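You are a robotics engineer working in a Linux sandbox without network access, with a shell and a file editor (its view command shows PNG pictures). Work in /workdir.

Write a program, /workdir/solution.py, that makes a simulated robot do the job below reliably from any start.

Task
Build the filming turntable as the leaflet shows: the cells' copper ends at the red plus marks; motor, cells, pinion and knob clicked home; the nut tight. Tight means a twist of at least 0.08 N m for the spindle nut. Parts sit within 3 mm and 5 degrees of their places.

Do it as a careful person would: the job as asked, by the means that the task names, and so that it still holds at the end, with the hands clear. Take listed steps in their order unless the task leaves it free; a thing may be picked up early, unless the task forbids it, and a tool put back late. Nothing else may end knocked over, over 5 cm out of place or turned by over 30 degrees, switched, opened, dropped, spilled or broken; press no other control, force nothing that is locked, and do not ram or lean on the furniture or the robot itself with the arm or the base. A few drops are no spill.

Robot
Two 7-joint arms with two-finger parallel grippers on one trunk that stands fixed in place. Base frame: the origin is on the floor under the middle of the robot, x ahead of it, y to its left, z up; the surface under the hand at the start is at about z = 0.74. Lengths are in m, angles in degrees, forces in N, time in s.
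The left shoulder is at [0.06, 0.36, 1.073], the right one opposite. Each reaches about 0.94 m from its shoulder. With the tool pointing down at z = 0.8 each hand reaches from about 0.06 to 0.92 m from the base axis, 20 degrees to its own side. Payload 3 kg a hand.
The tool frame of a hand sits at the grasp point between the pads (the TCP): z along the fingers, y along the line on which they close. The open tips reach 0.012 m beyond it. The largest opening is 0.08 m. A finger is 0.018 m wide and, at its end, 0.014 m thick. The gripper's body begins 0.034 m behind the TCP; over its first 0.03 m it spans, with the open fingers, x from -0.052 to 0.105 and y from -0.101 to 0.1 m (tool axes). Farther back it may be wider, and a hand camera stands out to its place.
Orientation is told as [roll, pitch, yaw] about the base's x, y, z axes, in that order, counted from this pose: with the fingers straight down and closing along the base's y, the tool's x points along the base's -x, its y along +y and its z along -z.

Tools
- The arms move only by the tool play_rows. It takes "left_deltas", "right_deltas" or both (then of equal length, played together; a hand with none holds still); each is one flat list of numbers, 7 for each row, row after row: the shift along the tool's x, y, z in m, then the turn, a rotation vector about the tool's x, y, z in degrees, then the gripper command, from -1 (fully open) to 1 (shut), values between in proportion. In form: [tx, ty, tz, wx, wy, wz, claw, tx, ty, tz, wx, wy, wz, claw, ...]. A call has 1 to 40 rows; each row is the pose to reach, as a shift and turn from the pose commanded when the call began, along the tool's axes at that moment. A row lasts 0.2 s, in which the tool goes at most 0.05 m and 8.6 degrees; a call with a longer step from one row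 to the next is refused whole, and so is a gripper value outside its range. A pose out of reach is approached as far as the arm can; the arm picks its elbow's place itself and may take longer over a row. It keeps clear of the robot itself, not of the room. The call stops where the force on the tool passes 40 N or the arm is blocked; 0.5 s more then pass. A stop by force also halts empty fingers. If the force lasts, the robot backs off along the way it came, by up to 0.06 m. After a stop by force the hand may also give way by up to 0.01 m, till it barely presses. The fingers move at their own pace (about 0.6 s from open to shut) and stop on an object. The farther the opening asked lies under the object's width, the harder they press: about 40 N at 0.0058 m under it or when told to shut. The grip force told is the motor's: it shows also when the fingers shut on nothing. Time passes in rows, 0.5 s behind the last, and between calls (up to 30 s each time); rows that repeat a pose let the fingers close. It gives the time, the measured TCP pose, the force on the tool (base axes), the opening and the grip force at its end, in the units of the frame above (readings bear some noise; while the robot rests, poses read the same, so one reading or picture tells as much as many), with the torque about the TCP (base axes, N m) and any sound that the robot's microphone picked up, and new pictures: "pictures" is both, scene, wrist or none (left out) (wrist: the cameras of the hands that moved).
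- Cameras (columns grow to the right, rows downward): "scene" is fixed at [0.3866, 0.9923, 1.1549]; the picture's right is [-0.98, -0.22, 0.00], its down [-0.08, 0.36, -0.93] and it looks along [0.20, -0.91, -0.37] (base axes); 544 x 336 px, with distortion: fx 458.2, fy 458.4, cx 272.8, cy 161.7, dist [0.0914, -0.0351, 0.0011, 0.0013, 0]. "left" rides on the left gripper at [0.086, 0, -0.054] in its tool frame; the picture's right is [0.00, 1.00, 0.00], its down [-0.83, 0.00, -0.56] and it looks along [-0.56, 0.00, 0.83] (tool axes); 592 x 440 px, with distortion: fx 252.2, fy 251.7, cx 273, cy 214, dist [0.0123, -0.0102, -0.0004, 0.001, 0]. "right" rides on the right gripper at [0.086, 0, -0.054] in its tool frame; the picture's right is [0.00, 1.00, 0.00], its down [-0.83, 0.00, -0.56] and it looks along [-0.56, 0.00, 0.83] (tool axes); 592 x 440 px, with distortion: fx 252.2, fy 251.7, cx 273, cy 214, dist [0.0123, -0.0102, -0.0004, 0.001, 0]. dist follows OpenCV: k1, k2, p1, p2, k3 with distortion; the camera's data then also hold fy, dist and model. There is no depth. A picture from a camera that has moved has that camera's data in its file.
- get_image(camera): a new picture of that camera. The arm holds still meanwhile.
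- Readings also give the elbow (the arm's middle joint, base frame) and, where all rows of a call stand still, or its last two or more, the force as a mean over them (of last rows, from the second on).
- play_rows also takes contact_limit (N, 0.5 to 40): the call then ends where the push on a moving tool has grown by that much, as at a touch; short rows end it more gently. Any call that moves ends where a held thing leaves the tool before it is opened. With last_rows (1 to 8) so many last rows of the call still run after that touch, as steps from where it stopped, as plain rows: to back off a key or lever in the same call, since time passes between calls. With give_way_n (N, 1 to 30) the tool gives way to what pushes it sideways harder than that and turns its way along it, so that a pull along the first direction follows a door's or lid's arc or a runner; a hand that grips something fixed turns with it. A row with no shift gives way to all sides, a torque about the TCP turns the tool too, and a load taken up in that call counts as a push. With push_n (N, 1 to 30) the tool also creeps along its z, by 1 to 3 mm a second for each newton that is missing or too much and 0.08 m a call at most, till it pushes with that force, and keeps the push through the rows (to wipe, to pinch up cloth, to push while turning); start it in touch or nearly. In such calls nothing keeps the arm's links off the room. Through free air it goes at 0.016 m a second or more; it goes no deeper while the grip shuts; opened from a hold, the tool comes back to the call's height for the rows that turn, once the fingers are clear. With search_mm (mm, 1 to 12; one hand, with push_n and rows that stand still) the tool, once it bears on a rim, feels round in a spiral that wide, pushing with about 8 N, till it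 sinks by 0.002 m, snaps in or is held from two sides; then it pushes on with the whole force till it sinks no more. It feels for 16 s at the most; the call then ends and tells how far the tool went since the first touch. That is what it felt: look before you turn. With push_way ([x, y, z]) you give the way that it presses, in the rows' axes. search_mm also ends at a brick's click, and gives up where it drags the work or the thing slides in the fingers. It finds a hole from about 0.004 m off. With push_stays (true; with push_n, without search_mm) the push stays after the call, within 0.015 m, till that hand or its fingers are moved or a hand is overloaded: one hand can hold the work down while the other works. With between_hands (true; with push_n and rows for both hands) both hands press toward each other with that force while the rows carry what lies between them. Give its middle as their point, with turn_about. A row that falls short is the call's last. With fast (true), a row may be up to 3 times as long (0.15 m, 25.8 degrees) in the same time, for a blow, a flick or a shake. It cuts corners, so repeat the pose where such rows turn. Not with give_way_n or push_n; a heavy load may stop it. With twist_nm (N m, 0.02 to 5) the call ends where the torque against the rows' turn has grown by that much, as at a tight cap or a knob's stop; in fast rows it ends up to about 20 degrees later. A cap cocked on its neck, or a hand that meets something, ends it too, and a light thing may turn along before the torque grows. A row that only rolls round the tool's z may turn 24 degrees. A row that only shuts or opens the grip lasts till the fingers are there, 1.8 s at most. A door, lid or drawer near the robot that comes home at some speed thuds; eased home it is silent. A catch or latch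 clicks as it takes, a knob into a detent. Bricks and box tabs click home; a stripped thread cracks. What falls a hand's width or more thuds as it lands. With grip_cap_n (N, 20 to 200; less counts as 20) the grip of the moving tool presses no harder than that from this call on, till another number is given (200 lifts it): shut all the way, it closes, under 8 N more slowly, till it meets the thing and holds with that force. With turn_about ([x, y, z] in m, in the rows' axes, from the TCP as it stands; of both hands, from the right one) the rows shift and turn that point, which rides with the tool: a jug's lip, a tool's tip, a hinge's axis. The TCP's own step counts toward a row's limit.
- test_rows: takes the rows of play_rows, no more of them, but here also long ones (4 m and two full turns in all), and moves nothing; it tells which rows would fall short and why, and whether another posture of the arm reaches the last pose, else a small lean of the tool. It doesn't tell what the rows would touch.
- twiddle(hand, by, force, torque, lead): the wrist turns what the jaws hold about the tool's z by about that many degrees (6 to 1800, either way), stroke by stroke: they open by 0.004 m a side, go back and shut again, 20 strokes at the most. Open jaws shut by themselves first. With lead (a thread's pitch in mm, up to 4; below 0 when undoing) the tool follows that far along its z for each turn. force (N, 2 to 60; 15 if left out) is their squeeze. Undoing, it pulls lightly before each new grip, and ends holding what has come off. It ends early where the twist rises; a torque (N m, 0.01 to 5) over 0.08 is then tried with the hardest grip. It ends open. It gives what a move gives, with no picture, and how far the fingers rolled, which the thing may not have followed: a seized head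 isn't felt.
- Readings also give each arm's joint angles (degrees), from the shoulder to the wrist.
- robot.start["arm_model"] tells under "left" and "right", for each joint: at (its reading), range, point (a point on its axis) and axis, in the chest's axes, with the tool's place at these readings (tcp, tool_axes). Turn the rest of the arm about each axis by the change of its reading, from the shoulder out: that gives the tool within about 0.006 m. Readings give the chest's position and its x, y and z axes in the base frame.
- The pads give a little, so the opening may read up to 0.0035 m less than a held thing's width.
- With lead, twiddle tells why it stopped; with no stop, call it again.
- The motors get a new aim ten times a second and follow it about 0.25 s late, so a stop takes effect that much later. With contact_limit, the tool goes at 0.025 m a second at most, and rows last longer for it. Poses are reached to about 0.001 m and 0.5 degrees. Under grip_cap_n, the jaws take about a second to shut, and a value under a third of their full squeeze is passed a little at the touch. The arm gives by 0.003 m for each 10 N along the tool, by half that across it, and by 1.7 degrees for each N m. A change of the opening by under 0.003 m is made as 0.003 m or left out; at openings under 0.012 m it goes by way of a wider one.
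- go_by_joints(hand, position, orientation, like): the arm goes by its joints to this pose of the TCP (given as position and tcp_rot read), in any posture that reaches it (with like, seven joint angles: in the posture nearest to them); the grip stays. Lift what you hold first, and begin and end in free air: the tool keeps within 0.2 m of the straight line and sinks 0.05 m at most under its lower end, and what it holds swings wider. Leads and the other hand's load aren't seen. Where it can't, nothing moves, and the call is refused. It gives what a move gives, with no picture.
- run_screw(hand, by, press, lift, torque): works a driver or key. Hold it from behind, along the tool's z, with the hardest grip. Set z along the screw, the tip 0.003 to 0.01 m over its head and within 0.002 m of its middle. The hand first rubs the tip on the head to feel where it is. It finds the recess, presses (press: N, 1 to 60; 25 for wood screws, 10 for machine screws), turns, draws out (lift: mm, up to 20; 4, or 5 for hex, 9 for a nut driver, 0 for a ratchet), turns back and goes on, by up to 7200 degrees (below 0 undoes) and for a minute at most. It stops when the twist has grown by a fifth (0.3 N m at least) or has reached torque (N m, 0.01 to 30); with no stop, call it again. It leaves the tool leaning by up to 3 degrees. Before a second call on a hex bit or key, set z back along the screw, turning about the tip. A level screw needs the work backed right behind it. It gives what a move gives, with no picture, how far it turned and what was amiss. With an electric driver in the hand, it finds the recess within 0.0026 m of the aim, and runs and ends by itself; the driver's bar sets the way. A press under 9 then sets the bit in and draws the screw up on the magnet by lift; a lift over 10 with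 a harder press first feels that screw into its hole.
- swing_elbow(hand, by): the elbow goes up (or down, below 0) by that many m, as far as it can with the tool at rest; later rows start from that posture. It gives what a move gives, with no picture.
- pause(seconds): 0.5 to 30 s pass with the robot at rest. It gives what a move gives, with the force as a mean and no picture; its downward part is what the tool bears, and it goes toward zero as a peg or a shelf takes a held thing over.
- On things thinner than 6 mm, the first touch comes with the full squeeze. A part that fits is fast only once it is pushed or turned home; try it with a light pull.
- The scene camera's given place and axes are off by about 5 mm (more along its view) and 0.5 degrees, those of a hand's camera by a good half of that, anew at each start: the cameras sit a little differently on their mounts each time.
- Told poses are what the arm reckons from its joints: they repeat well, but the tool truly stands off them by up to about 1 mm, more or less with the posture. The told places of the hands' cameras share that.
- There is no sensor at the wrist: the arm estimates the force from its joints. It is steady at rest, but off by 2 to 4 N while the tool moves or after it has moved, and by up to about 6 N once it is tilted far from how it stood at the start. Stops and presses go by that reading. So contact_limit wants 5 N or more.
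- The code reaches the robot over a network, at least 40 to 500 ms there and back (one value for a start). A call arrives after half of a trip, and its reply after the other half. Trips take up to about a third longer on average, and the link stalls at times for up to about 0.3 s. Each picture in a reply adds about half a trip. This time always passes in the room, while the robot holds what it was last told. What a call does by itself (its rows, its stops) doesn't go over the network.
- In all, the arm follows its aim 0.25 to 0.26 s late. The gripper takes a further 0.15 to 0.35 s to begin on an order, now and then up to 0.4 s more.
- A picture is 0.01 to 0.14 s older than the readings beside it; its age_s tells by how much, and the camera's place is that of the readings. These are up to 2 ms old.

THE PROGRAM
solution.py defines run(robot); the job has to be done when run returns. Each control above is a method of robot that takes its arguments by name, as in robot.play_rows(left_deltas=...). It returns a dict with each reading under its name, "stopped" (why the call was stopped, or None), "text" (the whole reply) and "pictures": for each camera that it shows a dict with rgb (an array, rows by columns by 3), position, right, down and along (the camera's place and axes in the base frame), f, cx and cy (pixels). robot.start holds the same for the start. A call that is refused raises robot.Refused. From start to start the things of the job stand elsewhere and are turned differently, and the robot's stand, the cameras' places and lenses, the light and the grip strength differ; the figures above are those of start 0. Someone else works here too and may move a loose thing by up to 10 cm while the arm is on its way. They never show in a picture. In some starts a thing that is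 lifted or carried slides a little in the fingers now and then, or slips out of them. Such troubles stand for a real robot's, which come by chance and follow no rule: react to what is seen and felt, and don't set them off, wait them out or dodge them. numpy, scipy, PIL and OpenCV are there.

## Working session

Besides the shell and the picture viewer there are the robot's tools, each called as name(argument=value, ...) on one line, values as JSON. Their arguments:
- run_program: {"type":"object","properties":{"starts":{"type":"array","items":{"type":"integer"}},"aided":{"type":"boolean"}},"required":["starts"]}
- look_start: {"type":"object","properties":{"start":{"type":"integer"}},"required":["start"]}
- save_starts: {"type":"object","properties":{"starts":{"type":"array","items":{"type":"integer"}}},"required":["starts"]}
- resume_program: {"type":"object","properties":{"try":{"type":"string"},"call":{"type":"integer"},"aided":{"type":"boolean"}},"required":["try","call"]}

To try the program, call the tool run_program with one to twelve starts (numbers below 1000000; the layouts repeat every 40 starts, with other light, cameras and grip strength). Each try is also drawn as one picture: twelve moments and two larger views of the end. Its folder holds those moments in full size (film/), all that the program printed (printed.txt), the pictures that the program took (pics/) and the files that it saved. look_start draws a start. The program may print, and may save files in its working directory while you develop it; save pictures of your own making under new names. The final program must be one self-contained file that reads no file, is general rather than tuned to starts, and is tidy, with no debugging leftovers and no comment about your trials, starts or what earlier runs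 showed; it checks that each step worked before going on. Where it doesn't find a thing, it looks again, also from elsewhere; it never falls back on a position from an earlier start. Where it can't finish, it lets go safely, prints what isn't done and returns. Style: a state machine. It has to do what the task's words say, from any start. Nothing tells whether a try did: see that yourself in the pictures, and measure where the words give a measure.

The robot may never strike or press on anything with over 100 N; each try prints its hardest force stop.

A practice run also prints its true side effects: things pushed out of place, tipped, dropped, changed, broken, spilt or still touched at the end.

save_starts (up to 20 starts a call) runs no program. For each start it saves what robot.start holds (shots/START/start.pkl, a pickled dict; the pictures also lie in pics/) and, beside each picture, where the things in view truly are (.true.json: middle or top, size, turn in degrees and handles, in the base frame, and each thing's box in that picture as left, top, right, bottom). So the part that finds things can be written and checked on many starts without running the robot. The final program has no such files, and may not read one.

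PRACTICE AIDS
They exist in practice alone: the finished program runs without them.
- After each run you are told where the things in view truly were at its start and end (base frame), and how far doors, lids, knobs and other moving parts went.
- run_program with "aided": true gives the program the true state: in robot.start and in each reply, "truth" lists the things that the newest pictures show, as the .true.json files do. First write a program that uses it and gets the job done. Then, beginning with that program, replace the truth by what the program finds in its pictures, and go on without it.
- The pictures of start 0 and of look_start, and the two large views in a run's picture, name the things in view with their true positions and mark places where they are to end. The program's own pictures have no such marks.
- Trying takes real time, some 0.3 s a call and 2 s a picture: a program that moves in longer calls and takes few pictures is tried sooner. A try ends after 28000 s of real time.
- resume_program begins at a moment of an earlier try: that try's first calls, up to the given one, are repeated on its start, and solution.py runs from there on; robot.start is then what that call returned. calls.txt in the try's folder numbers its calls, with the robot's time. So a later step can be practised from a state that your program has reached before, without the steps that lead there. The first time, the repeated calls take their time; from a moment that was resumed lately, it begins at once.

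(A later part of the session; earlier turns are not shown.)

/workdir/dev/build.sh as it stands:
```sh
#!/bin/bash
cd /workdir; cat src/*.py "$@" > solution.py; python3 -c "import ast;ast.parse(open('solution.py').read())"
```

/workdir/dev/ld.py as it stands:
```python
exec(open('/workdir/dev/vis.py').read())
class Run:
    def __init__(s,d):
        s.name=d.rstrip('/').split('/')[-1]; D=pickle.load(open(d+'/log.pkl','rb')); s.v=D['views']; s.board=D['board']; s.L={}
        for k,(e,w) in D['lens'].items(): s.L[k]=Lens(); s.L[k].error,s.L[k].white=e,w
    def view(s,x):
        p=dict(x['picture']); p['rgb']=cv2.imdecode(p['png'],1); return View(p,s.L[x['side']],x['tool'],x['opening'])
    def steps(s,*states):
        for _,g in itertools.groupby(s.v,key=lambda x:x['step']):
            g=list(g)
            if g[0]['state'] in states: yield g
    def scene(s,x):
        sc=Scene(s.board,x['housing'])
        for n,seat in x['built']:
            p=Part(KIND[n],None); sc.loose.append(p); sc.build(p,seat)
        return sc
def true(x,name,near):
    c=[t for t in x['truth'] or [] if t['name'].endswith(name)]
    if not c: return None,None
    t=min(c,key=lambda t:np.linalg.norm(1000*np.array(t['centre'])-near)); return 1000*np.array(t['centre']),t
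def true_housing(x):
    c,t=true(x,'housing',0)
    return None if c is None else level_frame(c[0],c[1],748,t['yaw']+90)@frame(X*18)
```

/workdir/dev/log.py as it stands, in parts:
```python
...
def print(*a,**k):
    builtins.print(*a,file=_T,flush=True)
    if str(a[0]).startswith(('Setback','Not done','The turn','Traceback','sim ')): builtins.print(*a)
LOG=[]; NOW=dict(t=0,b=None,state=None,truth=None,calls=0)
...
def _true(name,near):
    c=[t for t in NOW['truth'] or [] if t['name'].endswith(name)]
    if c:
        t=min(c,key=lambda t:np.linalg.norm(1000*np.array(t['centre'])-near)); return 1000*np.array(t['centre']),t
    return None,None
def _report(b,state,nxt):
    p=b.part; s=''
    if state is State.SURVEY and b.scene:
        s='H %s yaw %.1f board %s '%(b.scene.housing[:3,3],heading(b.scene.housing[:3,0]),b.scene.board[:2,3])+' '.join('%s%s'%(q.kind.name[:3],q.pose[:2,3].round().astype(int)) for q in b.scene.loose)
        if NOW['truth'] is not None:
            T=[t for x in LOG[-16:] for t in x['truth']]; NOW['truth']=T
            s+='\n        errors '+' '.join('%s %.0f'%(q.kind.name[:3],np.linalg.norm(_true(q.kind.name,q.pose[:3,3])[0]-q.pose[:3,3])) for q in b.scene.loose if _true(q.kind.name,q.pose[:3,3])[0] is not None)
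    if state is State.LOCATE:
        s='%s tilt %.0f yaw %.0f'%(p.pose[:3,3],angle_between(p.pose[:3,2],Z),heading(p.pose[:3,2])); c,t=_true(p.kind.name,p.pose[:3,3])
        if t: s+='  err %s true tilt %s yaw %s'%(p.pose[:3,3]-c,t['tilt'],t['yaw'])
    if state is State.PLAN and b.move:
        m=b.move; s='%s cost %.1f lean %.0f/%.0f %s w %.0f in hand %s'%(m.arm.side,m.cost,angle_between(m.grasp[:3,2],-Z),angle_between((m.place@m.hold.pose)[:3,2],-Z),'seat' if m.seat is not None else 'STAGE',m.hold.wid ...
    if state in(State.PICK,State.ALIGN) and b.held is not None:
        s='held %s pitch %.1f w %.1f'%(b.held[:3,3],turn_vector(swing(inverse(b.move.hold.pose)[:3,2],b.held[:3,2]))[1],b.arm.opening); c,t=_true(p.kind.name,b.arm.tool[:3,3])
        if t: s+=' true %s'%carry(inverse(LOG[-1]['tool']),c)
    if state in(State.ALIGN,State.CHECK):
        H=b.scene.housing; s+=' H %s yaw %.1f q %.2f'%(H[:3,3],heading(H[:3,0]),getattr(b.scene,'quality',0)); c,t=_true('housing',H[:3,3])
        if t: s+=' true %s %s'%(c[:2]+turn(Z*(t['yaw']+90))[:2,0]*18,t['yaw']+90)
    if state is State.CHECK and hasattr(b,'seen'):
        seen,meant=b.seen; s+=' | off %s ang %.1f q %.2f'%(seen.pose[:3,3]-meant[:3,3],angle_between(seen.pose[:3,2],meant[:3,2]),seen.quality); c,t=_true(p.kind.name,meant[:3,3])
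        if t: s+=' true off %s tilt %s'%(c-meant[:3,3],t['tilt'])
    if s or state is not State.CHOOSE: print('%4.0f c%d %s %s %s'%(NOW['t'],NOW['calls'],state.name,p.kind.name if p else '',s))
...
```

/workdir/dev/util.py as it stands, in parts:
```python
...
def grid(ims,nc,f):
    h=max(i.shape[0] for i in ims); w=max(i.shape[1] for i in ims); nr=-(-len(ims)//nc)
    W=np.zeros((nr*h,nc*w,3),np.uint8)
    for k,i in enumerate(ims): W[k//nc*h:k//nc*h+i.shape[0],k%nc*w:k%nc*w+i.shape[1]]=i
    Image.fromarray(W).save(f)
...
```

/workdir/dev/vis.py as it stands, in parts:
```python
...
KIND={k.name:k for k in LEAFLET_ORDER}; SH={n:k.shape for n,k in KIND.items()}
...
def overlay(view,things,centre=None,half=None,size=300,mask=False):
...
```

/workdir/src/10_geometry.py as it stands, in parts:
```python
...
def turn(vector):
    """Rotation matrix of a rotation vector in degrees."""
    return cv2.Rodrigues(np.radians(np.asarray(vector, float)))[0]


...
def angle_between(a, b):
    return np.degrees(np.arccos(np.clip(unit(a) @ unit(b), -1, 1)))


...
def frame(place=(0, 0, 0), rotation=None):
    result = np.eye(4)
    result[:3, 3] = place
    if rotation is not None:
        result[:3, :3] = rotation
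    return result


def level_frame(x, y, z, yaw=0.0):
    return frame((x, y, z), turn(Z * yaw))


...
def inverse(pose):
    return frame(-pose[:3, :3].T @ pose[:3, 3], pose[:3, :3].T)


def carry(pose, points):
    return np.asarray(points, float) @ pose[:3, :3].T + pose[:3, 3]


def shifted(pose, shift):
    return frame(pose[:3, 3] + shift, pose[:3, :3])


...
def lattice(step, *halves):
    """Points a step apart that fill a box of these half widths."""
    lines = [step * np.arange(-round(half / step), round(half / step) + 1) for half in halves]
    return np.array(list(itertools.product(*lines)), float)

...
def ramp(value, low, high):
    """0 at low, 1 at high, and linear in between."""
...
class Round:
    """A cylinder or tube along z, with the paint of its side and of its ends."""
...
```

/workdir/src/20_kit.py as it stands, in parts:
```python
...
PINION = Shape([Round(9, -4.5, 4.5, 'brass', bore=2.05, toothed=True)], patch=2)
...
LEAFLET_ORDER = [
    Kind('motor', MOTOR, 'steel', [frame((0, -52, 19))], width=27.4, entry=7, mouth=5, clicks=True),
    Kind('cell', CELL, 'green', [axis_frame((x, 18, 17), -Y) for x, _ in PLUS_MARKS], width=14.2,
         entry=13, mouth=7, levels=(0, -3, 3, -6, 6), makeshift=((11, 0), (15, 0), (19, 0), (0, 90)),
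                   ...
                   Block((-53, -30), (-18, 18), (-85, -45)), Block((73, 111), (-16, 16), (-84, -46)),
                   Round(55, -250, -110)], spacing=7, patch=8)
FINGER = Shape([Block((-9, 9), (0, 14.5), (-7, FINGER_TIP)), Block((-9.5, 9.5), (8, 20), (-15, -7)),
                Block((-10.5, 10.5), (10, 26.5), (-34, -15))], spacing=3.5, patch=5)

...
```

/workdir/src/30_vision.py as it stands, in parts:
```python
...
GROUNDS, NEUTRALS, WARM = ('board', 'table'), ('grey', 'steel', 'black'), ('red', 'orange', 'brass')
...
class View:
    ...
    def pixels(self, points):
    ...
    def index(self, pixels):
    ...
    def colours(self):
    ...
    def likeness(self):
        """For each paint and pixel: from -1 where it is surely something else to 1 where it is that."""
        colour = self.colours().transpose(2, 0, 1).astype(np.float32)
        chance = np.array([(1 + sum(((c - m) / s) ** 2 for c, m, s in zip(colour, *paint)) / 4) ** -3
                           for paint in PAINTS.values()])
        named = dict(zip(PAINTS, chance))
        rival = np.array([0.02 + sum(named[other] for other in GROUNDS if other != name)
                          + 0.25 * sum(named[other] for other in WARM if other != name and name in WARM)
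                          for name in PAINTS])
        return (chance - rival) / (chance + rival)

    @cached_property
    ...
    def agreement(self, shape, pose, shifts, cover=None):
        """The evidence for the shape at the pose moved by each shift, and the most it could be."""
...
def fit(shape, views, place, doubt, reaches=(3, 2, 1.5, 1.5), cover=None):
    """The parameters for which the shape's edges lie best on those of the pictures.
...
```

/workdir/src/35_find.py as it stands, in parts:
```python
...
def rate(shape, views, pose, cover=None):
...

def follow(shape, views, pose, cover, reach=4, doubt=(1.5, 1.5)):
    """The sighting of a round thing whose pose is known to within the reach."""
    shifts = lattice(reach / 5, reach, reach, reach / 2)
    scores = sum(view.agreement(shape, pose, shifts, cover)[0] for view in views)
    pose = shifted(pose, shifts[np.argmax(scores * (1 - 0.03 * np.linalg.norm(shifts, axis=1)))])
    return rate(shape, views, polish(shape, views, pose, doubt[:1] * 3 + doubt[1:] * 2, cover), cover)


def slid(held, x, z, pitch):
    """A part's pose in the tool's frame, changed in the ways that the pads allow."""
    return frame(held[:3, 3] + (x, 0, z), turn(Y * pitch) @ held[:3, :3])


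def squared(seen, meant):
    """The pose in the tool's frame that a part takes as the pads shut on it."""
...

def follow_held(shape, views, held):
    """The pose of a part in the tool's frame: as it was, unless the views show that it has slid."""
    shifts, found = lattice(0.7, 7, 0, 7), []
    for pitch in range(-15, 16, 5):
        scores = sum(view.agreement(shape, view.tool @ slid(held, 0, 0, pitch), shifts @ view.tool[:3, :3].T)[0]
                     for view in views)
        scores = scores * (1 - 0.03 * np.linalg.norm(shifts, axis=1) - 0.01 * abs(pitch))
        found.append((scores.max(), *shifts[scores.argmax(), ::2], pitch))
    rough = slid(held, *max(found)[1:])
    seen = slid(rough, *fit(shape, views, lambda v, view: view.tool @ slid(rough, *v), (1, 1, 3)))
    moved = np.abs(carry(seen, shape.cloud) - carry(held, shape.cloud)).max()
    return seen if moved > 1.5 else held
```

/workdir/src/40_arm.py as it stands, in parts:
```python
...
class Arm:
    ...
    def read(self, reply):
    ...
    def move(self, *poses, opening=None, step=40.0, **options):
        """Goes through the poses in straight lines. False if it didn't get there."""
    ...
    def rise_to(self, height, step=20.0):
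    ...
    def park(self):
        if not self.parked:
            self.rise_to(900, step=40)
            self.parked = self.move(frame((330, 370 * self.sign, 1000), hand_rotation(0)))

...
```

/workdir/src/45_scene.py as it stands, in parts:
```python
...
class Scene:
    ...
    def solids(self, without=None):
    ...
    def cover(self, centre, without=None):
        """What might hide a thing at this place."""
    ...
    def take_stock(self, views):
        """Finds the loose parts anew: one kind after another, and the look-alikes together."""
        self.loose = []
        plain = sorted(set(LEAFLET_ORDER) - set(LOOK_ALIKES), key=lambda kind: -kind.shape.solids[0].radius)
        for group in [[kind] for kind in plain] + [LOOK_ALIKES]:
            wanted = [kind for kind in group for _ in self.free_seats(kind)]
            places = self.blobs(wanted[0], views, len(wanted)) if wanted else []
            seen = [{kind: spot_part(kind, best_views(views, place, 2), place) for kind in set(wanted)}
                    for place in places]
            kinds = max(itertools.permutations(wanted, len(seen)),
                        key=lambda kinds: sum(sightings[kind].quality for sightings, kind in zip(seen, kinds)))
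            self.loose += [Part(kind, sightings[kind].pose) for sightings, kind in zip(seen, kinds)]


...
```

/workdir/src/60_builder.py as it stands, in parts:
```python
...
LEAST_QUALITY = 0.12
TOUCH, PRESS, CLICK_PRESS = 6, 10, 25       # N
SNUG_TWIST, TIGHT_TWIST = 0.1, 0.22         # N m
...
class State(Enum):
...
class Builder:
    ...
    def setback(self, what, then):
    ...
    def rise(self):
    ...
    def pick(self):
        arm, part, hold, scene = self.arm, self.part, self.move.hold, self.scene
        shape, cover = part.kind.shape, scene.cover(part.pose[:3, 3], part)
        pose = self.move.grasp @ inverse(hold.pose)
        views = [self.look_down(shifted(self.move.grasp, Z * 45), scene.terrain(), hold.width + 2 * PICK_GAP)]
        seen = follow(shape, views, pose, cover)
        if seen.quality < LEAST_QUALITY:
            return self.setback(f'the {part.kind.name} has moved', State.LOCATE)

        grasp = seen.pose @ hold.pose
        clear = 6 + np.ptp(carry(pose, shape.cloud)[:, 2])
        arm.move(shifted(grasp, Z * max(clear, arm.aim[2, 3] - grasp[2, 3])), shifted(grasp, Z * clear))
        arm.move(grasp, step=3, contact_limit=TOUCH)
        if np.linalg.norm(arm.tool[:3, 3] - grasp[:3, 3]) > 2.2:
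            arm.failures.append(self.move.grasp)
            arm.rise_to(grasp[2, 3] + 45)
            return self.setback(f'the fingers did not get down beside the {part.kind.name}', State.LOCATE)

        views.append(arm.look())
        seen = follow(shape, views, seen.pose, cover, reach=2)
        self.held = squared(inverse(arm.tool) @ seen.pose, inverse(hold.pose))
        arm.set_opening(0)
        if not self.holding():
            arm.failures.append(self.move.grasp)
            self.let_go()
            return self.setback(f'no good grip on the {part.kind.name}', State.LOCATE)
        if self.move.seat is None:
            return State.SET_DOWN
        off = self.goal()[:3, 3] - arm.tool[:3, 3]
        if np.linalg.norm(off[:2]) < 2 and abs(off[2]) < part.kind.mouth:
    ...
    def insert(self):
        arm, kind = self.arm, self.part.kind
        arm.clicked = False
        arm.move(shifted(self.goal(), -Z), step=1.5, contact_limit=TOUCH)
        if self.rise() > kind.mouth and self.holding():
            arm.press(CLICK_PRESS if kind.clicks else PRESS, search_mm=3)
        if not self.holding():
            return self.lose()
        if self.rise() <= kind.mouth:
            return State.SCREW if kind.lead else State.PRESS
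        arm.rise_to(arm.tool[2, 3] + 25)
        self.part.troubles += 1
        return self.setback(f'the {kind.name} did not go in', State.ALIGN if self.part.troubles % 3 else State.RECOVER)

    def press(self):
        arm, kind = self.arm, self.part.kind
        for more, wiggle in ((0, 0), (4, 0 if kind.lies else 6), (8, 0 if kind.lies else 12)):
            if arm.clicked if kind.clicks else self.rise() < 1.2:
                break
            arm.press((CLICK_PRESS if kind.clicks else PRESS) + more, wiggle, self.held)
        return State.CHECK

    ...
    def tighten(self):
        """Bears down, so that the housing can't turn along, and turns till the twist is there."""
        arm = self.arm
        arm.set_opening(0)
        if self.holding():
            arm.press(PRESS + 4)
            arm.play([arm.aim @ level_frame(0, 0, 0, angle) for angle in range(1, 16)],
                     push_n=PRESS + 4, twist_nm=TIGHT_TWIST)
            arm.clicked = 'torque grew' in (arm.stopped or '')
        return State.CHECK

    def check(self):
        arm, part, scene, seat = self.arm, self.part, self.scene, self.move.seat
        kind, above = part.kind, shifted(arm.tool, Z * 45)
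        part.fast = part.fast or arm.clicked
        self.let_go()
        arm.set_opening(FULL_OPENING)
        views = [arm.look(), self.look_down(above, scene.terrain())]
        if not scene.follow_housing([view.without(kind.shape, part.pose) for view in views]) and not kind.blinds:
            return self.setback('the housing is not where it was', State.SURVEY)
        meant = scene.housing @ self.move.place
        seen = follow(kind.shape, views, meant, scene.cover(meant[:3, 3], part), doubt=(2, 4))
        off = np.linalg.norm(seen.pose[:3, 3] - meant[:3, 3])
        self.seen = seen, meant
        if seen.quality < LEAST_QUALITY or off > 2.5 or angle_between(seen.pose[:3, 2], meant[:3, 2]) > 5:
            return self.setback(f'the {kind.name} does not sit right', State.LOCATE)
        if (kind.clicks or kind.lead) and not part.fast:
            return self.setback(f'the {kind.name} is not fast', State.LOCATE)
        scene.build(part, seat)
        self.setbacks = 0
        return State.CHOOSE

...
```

View /workdir/tmp/a.png

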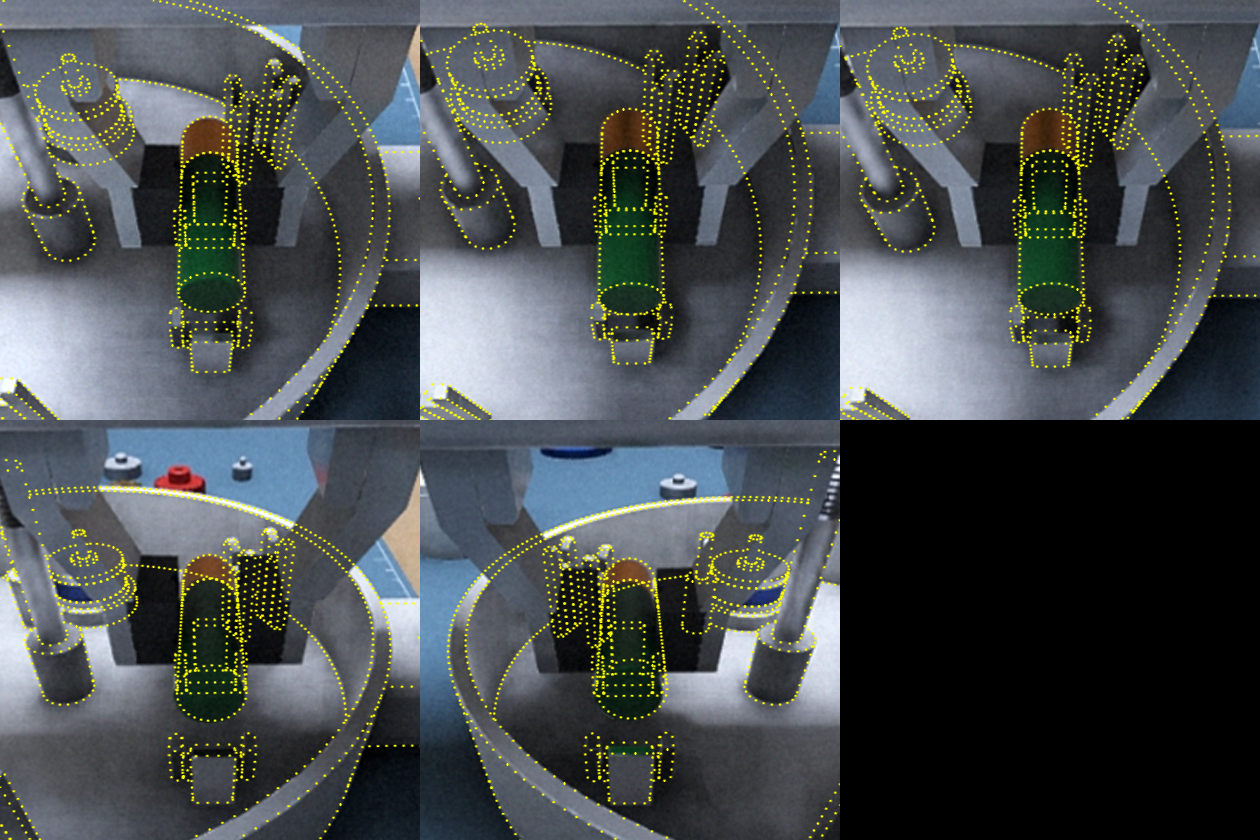

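```bash
cd /workdir && cat > dev/sub.py <<'EOF'
def sub(f,*pairs):
    f='/workdir/'+f; s=open(f).read()
    for a,b in pairs:
        assert a in s,(f,a)
        s=s.replace(a,b)
    open(f,'w').write(s)
def between(f,a,b,new):
    f='/workdir/'+f; s=open(f).read(); i=s.index(a); j=s.index(b,i+1) if b else len(s)
    open(f,'w').write(s[:i]+new+s[j:])
EOF
python3 - <<'EOF'
exec(open('/workdir/dev/sub.py').read())
sub('src/20_kit.py',("Round(55, -250, -110)], spacing=7, patch=8)","Round(55, -250, -110)], spacing=5, patch=5)"),("spacing=3.5, patch=5)","spacing=3, patch=3.5)"),
("entry=7, mouth=5, clicks=True)","entry=7, mouth=5,\n         floor=-4.5, clicks=True)"))
sub('src/45_scene.py',("key=lambda kind: -kind.shape.solids[0].radius)","key=lambda kind: -kind.shape.radius)"))
sub('src/40_arm.py',("(330, 370 * self.sign, 1000)","(480, 370 * self.sign, 1120)"))
between('src/35_find.py','def follow(','def slid','''def follow(shape, views, pose, cover, reach, height, tilt):
    """The sighting of a thing that is within the reach of the pose; height and tilt are as doubtful as given."""
    shifts = lattice(reach / 5, reach, reach, height)
    scores = sum(view.agreement(shape, pose, shifts, cover)[0] for view in views)
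    rough = shifted(pose, shifts[np.argmax(scores * (1 - 0.03 * np.linalg.norm(shifts, axis=1)))])

    def place(values, _=None):
        return frame(rough[:3, 3] + values[:3], turn(values[3:]) @ rough[:3, :3])

    return rate(shape, views, place(fit(shape, views, place, (1.5, 1.5, height, tilt, tilt, 3), cover=cover)), cover)


''')
between('src/35_find.py','def follow_held',None,'''def follow_held(shape, views, held):
    """The pose of a part in the tool's frame: as it was, unless the views show that it has slid."""
    shifts, found = lattice(0.5, 0, 0, 9), []
    for pitch in range(-20, 21, 4):
        scores = sum(view.agreement(shape, view.tool @ slid(held, 0, 0, pitch), shifts @ view.tool[:3, :3].T)[0]
                     for view in views)
        scores = scores * (1 - 0.02 * np.linalg.norm(shifts, axis=1) - 0.01 * abs(pitch))
        found.append((scores.max(), *shifts[scores.argmax(), ::2], pitch))
    rough = np.array(max(found)[1:])
    return rough + fit(shape, views, lambda v, view: view.tool @ slid(held, *rough + v), (0.05, 1, 2))


''')
EOF
cat > dev/hold.py <<'EOF'
exec(open('/workdir/dev/ld.py').read())
for d in sys.argv[1:]:
    r=Run(d); held=None
    for g in r.steps('PICK','ALIGN'):
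        x=g[-1]; k=KIND[x['kind']]; V=[r.view(y) for y in g]; sc=r.scene(x)
        if x['state']=='PICK':
            P=x['part']; cover=sc.cover(P[:3,3]); tl=abs(90*k.lies-angle_between(P[:3,2],Z))
            a=follow(k.shape,V[:1],P,cover,4,0.2,0.3); txt='%s %-10s q1 %.2f d %s'%(r.name,k.name,a.quality,a.pose[:3,3]-P[:3,3])
            if len(g)>1:
                b=follow(k.shape,V,a.pose,cover,2,1.5,0.3+0.15*tl); held=squared(inverse(x['tool'])@b.pose,inverse(x['hold']))
                txt+=' q2 %.2f d %s held %s'%(b.quality,b.pose[:3,3]-a.pose[:3,3],held[:3,3])
            print(txt)
        else:
            H=true_housing(x); c,t=true(x,k.name,x['tool'][:3,3]); T=inverse(x['housing'])@x['tool']
            if H is None or c is None: continue
            e=T[:3,:3].T@((T@held)[:3,3]-carry(inverse(H),c))
            print('          rel err in tool',e,'slide',follow_held(k.shape,V,held),'q %.2f'%np.mean([rate(k.shape,[v],v.tool@held).quality for v in V]))
EOF
python3 dev/hold.py runs/020_start32 runs/020_start8
```

```text
020_start32 motor      q1 0.53 d [ 0.67 -0.03 -0.07] q2 0.45 d [ 0.04  0.   -0.81] held [-0.17  0.    6.24]
          rel err in tool [-0.59 -0.68  1.03] slide [-0.01 -1.16 -1.78] q 0.22
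020_start32 cell       q1 0.46 d [-0.25  0.04  0.02] q2 0.47 d [-0.06  0.02  0.41] held [0.22 0.   5.09]
          rel err in tool [-0.11 -0.86 -0.8 ] slide [ 0.    0.11 -0.97] q 0.34
          rel err in tool [-0.6  -0.75 -0.48] slide [-0.   -0.32 -4.91] q 0.25
          rel err in tool [-0.01 -0.8   0.29] slide [-0.  -0.5 -4.1] q 0.24
020_start32 cell       q1 0.59 d [0.17 0.12 0.07] q2 0.47 d [-0.43  0.55  1.06] held [-1.82  0.    7.6 ]
          rel err in tool [ 1.1  -0.41 -0.78] slide [-0.    0.22  0.61] q 0.26
020_start32 cell       q1 0.54 d [0.44 0.13 0.04] q2 0.45 d [-0.46  0.3   0.77] held [-2.38  0.    5.83]
          rel err in tool [ 0.25 -0.17 -1.38] slide [-0.    0.65 -0.55] q 0.15
020_start32 pinion     q1 0.06 d [-0.23  0.05 -0.  ]
020_start32 pinion     q1 0.33 d [ 0.28 -0.41 -0.  ] q2 0.36 d [-0.03  0.    0.36] held [-0.16  0.    9.44]
          rel err in tool [ 0.84  0.02 -0.45] slide [-0.   -0.18  3.99] q 0.35
020_start8 motor      q1 0.53 d [-0.85 -2.41  0.02] q2 0.43 d [ 0.6   0.56 -0.93] held [-0.05  0.    4.68]
          rel err in tool [-1.53  0.77  1.39] slide [-0.01 -0.33 -2.84] q 0.35
020_start8 motor      q1 0.64 d [ 0.51 -0.54 -0.04] q2 0.48 d [ 0.    0.02 -0.27] held [-0.37  0.    4.93]
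          rel err in tool [-0.99  0.37  0.  ] slide [-0.01  0.19 -1.98] q 0.35
020_start8 motor      q1 0.61 d [ 0.92  0.06 -0.02] q2 0.48 d [-0.01  0.04 -0.35] held [-0.03  0.    3.43]
          rel err in tool [-0.61  0.38 -0.12] slide [ 0.    0.67 -1.25] q 0.23
020_start8 motor      q1 0.63 d [ 0.47  0.06 -0.02] q2 0.48 d [ 0.   -0.02 -0.61] held [0.31 0.   5.4 ]
          rel err in tool [-0.78  0.06  0.5 ] slide [-0.01 -0.77 -1.86] q 0.31
020_start8 motor      q1 0.56 d [-0.15 -0.1  -0.04] q2 0.48 d [ 0.85  0.33 -0.71] held [0.45 0.   4.62]
          rel err in tool [-1.53 -0.16  0.27] slide [ 0.   -0.54 -4.23] q 0.35
020_start8 motor      q1 0.59 d [ 0.51  0.29 -0.03] q2 0.49 d [ 0.01 -0.01 -1.18] held [0.67 0.   5.26]
          rel err in tool [-1.62  0.36  1.35] slide [-0.  -1.2 -4.7] q 0.31
020_start8 motor      q1 0.56 d [-0.09  0.02 -0.05] q2 0.47 d [ 0.92  0.22 -0.97] held [-0.18  0.    4.75]
          rel err in tool [-0.65  0.75  1.27] slide [-0.01 -0.46 -2.6 ] q 0.38
020_start8 motor      q1 0.58 d [-0.1  -0.04 -0.  ] q2 0.48 d [ 0.66  0.53 -0.78] held [-0.45  0.    7.38]
          rel err in tool [-1.7  -0.35  0.49] slide [-0.   -0.06 -2.25] q 0.38
020_start8 cell       q1 0.61 d [-0.05 -0.26  0.  ] q2 0.48 d [0.11 0.44 0.88] held [0.86 0.   5.41]
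          rel err in tool [-0.22 -0.41  0.13] slide [ 0.   -0.02 -0.43] q 0.30
020_start8 cell       q1 0.54 d [-1.15 -0.3  -0.04] q2 0.44 d [ 0.34 -0.02  0.98] held [3.7  0.   2.17]
          rel err in tool [-0.44 -0.57  0.76] slide [ 0.   -0.28 -0.12] q 0.20
020_start8 pinion     q1 0.47 d [ 0.05 -0.22  0.  ] q2 0.43 d [-0.09 -0.05  0.48] held [-0.23  0.    9.92]
          rel err in tool [-1.26  0.77 -0.24] slide [0.   0.64 3.92] q 0.36
```

```bash
cd /workdir && cat > tmp/a.py <<'EOF'
exec(open('/workdir/dev/ld.py').read())
r=Run('/workdir/runs/020_start32'); ims=[]
for g in r.steps('PICK','LOCATE'):
    for x in g:
        if x['kind']=='pinion':
            v=r.view(x); c,t=true(x,'pinion',0); ims.append(overlay(v,[],c,22,250)); print(x['state'],v.colours()[v.index(v.pixels(c+(6,0,4.5)))],rate(PINION,[v],frame(c)).quality)
grid(ims,4,'tmp/a.png')
EOF
python3 tmp/a.py
```

```text
LOCATE [ 0.3  -0.86 -0.75] 0.41656174337977697
LOCATE [ 0.31 -0.76 -0.8 ] 0.361416765988528
PICK [ 0.02 -0.43 -0.41] 0.08194808802576498
LOCATE [ 0.23 -0.86 -0.69] 0.402380065993096
LOCATE [ 0.31 -0.77 -0.9 ] 0.368606624293386
PICK [ 0.02 -0.59 -0.46] 0.3232906013441019
PICK [ 0.34 -0.77 -1.01] 0.3227389103365522
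```

View /workdir/tmp/a.png

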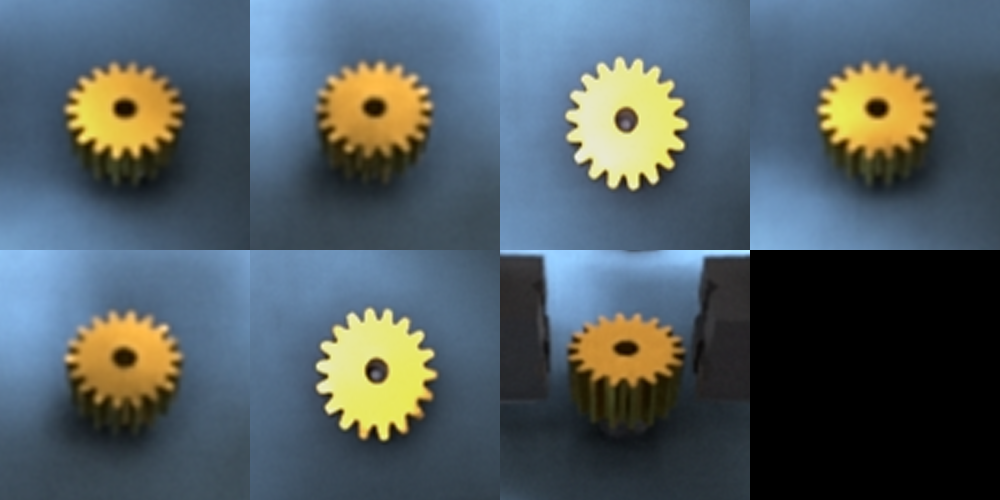

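```bash
cd /workdir && python3 - <<'EOF'
exec(open('/workdir/dev/sub.py').read())
sub('src/30_vision.py',("        return (chance - rival) / (chance + rival)\n",'''        likeness = (chance - rival) / (chance + rival)
        glare = 1.3 * ramp(self.image.max(axis=2), 225, 250) - 1
        likeness[len(GROUNDS):] = np.maximum(likeness[len(GROUNDS):], glare)
        return likeness
'''))
sub('src/35_find.py',("    return rough + fit(shape, views, lambda v, view: view.tool @ slid(held, *rough + v), (0.05, 1, 2))\n",
'''    _, z, pitch = rough + fit(shape, views, lambda v, view: view.tool @ slid(held, *rough + v), (0.05, 1, 2))
    return slid(held, 0, z * (abs(z) > 1.8), pitch * (abs(pitch) > 3 + 60 / shape.radius))
'''))
sub('src/60_builder.py',
("TOUCH, PRESS, CLICK_PRESS = 6, 10, 25       # N","TOUCH, PRESS = 6, 9                         # N"),
("seen = follow(shape, views, pose, cover)","seen = follow(shape, views, pose, cover, reach=4, height=0.2, tilt=0.3)"),
('''        seen = follow(shape, views, seen.pose, cover, reach=2)
        self.held = squared(inverse(arm.tool) @ seen.pose, inverse(hold.pose))
''','''        slant = abs(90 * part.kind.lies - angle_between(pose[:3, 2], Z))
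        seen = follow(shape, views, seen.pose, cover, reach=2, height=1.5, tilt=0.3 + 0.15 * slant)
        if seen.quality < LEAST_QUALITY:
            arm.rise_to(grasp[2, 3] + 45)
            return self.setback(f'the {part.kind.name} is not between the fingers', State.LOCATE)
        off = (seen.pose @ hold.pose - arm.tool)[:3, 3]
        if np.linalg.norm(off) > 1.2:
            arm.move(shifted(arm.aim, off), step=1, contact_limit=TOUCH)
        self.held = squared(inverse(arm.tool) @ seen.pose, inverse(hold.pose))
'''),
("arm.press(CLICK_PRESS if kind.clicks else PRESS, search_mm=3)","arm.press(PRESS, search_mm=3)"),
('''        for more, wiggle in ((0, 0), (4, 0 if kind.lies else 6), (8, 0 if kind.lies else 12)):
            if arm.clicked if kind.clicks else self.rise() < 1.2:
                break
            arm.press((CLICK_PRESS if kind.clicks else PRESS) + more, wiggle, self.held)
''','''        for force, wiggle in ((PRESS, 0), (17, 0), (24, 0), (29, 6)) if kind.clicks else ((PRESS, 0), (PRESS, 12)):
            if arm.clicked if kind.clicks else self.rise() < 1.2:
                break
            arm.press(force, 0 if kind.lies else wiggle, self.held)
'''),
("scene.cover(meant[:3, 3], part), doubt=(2, 4))","scene.cover(meant[:3, 3], part), reach=4, height=3, tilt=3)"),
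("            arm.press(PRESS + 4)\n","            arm.press(PRESS)\n"))
sub('dev/log.py',("        if t: s+=' true %s %s'%(c[:2]+turn(Z*(t['yaw']+90))[:2,0]*18,t['yaw']+90)","""        if t:
            TH=level_frame(c[0],c[1],748,t['yaw']+90)@frame(X*18); s+=' true %s %s'%(TH[:2,3],t['yaw']+90); c,t=_true(p.kind.name,b.arm.tool[:3,3])
            if t and b.held is not None:
                T=inverse(H)@LOG[-1]['tool']; s+=' REL %s tilt %s'%(T[:3,:3].T@((T@b.held)[:3,3]-carry(inverse(TH),c)),t['tilt'])"""))
EOF
dev/build.sh dev/log.py
```

```text
(no output)
```

run_program(starts=[32,8,12,0], aided=true)

```text
start 32: the program ran to its end; ended at 943 s after 431 calls; force stops 0; side effects: none; picture: runs/021_start32/film.png
truly, at the start (base frame, m): small gear middle [0.593, -0.146, 0.754], turned -62.0 degrees; large gear middle [0.704, -0.31, 0.755], turned -96.0 degrees; orange roller middle [0.761, 0.082, 0.756], turned -9.0 degrees; orange roller middle [0.771, 0.122, 0.756], turned 13.0 degrees; orange roller middle [0.682, -0.074, 0.756], turned 136.0 degrees; black platter middle [0.736, 0.401, 0.762], turned 98.0 degrees; display plinth middle [0.755, -0.106, 0.764], turned -68.0 degrees; gear motor middle [0.501, -0.222, 0.761], turned -70.0 degrees; green cell middle [0.505, 0.207, 0.755], turned -42.0 degrees; green cell middle [0.595, 0.21, 0.759], turned -90.0 degrees; brass pinion middle [0.62, -0.105, 0.759], turned -90.0 degrees; speed knob middle [0.579, -0.32, 0.756], turned 104.0 degrees; spindle nut middle [0.765, -0.205, 0.754], turned -141.0 degrees; turntable housing middle [0.607, 0.045, 0.78], turned -90.0 degrees; blue kit board middle [0.655, 0.045, 0.753], turned -90.0 degrees
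truly, at the end (base frame, m): black platter middle [0.625, 0.042, 0.794], turned -44.0 degrees; display plinth middle [0.624, 0.042, 0.806], turned -22.0 degrees; speed knob middle [0.517, 0.048, 0.778], turned 103.0 degrees; spindle nut middle [0.625, 0.042, 0.809], turned 5.0 degrees
Setback: no way to take the roller
Setback: the knob is not where it was
The turntable is built.
sim 943 s, cpu 69 s

start 8: the program ran to its end; ended at 899 s after 409 calls; force stops 0; side effects: none; picture: runs/021_start8/film.png
truly, at the start (base frame, m): small gear middle [0.554, -0.246, 0.754], turned -139.0 degrees; large gear middle [0.694, -0.305, 0.755], turned -90.0 degrees; orange roller middle [0.771, 0.116, 0.756], turned 32.0 degrees; orange roller middle [0.732, 0.149, 0.756], turned -45.0 degrees; orange roller middle [0.803, 0.01, 0.756], turned -170.0 degrees; black platter middle [0.67, 0.346, 0.763], turned 170.0 degrees; display plinth middle [0.777, -0.223, 0.764], turned -58.0 degrees; gear motor middle [0.504, -0.207, 0.761], turned -5.0 degrees; green cell middle [0.473, 0.172, 0.752], turned 164.0 degrees; green cell middle [0.595, 0.16, 0.759], turned -90.0 degrees; brass pinion middle [0.62, -0.155, 0.759], turned -90.0 degrees; speed knob middle [0.459, -0.327, 0.748], turned 30.0 degrees; spindle nut middle [0.62, -0.379, 0.754], turned -117.0 degrees; turntable housing middle [0.607, -0.005, 0.78], turned -90.0 degrees; blue kit board middle [0.655, -0.005, 0.753], turned -90.0 degrees
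truly, at the end (base frame, m): black platter middle [0.62, -0.006, 0.794], turned -149.0 degrees; display plinth middle [0.621, -0.006, 0.806], turned 17.0 degrees; speed knob middle [0.512, 0.004, 0.778], turned 27.0 degrees; spindle nut middle [0.62, -0.005, 0.809], turned -89.0 degrees
The turntable is built.
sim 899 s, cpu 63 s

start 12: the program ran to its end; ended at 986 s after 457 calls; force stops 0; side effects: none; picture: runs/021_start12/film.png
truly, at the start (base frame, m): small gear middle [0.456, -0.153, 0.746], turned 171.0 degrees; large gear middle [0.655, -0.345, 0.755], turned 66.0 degrees; orange roller middle [0.751, 0.081, 0.756], turned -110.0 degrees; orange roller middle [0.747, -0.036, 0.756], turned -62.0 degrees; orange roller middle [0.718, 0.197, 0.756], turned 25.0 degrees; black platter middle [0.712, 0.429, 0.759], turned -83.0 degrees; display plinth middle [0.709, -0.095, 0.764], turned 84.0 degrees; gear motor middle [0.511, -0.085, 0.761], turned 115.0 degrees; green cell middle [0.514, 0.224, 0.755], turned 103.0 degrees; green cell middle [0.595, 0.21, 0.759], turned -90.0 degrees; brass pinion middle [0.62, -0.105, 0.759], turned -90.0 degrees; speed knob middle [0.475, -0.236, 0.751], turned 96.0 degrees; spindle nut middle [0.704, -0.272, 0.754], turned 12.0 degrees; turntable housing middle [0.607, 0.045, 0.78], turned -90.0 degrees; blue kit board middle [0.655, 0.045, 0.753], turned -90.0 degrees; turntable leaflet middle [0.928, 0.029, 0.873], turned -89.0 degrees
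truly, at the end (base frame, m): black platter middle [0.624, 0.043, 0.794], turned -64.0 degrees; display plinth middle [0.623, 0.043, 0.806], turned -167.0 degrees; speed knob middle [0.516, 0.044, 0.778], turned -11.0 degrees; spindle nut middle [0.624, 0.043, 0.809], turned 76.0 degrees
Setback: the knob is not between the fingers
Setback: no way to take the knob
The turntable is built.
sim 986 s, cpu 75 s

start 0: the program ran to its end; ended at 1015 s after 498 calls; force stops 0; side effects: none; picture: runs/021_start0/film.png
truly, at the start (base frame, m): small gear middle [0.499, -0.08, 0.746], turned -61.0 degrees; large gear middle [0.775, -0.239, 0.755], turned 156.0 degrees; orange roller middle [0.835, 0.084, 0.756], turned -89.0 degrees; orange roller middle [0.754, 0.226, 0.756], turned -141.0 degrees; orange roller middle [0.798, 0.186, 0.756], turned 147.0 degrees; black platter middle [0.741, 0.424, 0.763], turned -105.0 degrees; display plinth middle [0.804, -0.086, 0.764], turned -52.0 degrees; gear motor middle [0.623, -0.044, 0.761], turned 158.0 degrees; green cell middle [0.522, 0.332, 0.752], turned -176.0 degrees; green cell middle [0.645, 0.26, 0.759], turned -90.0 degrees; brass pinion middle [0.67, -0.055, 0.759], turned -90.0 degrees; speed knob middle [0.618, -0.295, 0.756], turned -97.0 degrees; spindle nut middle [0.684, -0.312, 0.751], turned -20.0 degrees; turntable housing middle [0.657, 0.095, 0.78], turned -90.0 degrees; blue kit board middle [0.705, 0.095, 0.753], turned -90.0 degrees; turntable leaflet middle [0.975, 0.095, 0.873], turned -90.0 degrees
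truly, at the end (base frame, m): black platter middle [0.673, 0.094, 0.794], turned -177.0 degrees; display plinth middle [0.673, 0.096, 0.806], turned -29.0 degrees; speed knob middle [0.565, 0.096, 0.778], turned -101.0 degrees; spindle nut middle [0.673, 0.094, 0.809], turned 158.0 degrees
Setback: no way to take the nut
Setback: no way to take the nut
Setback: no way to take the nut
Setback: no way to take the nut
Setback: no way to take the nut
Setback: no way to take the nut
Setback: the fingers did not get down beside the nut
Setback: the plinth left the fingers
The turntable is built.
sim 1014 s, cpu 77 s
```

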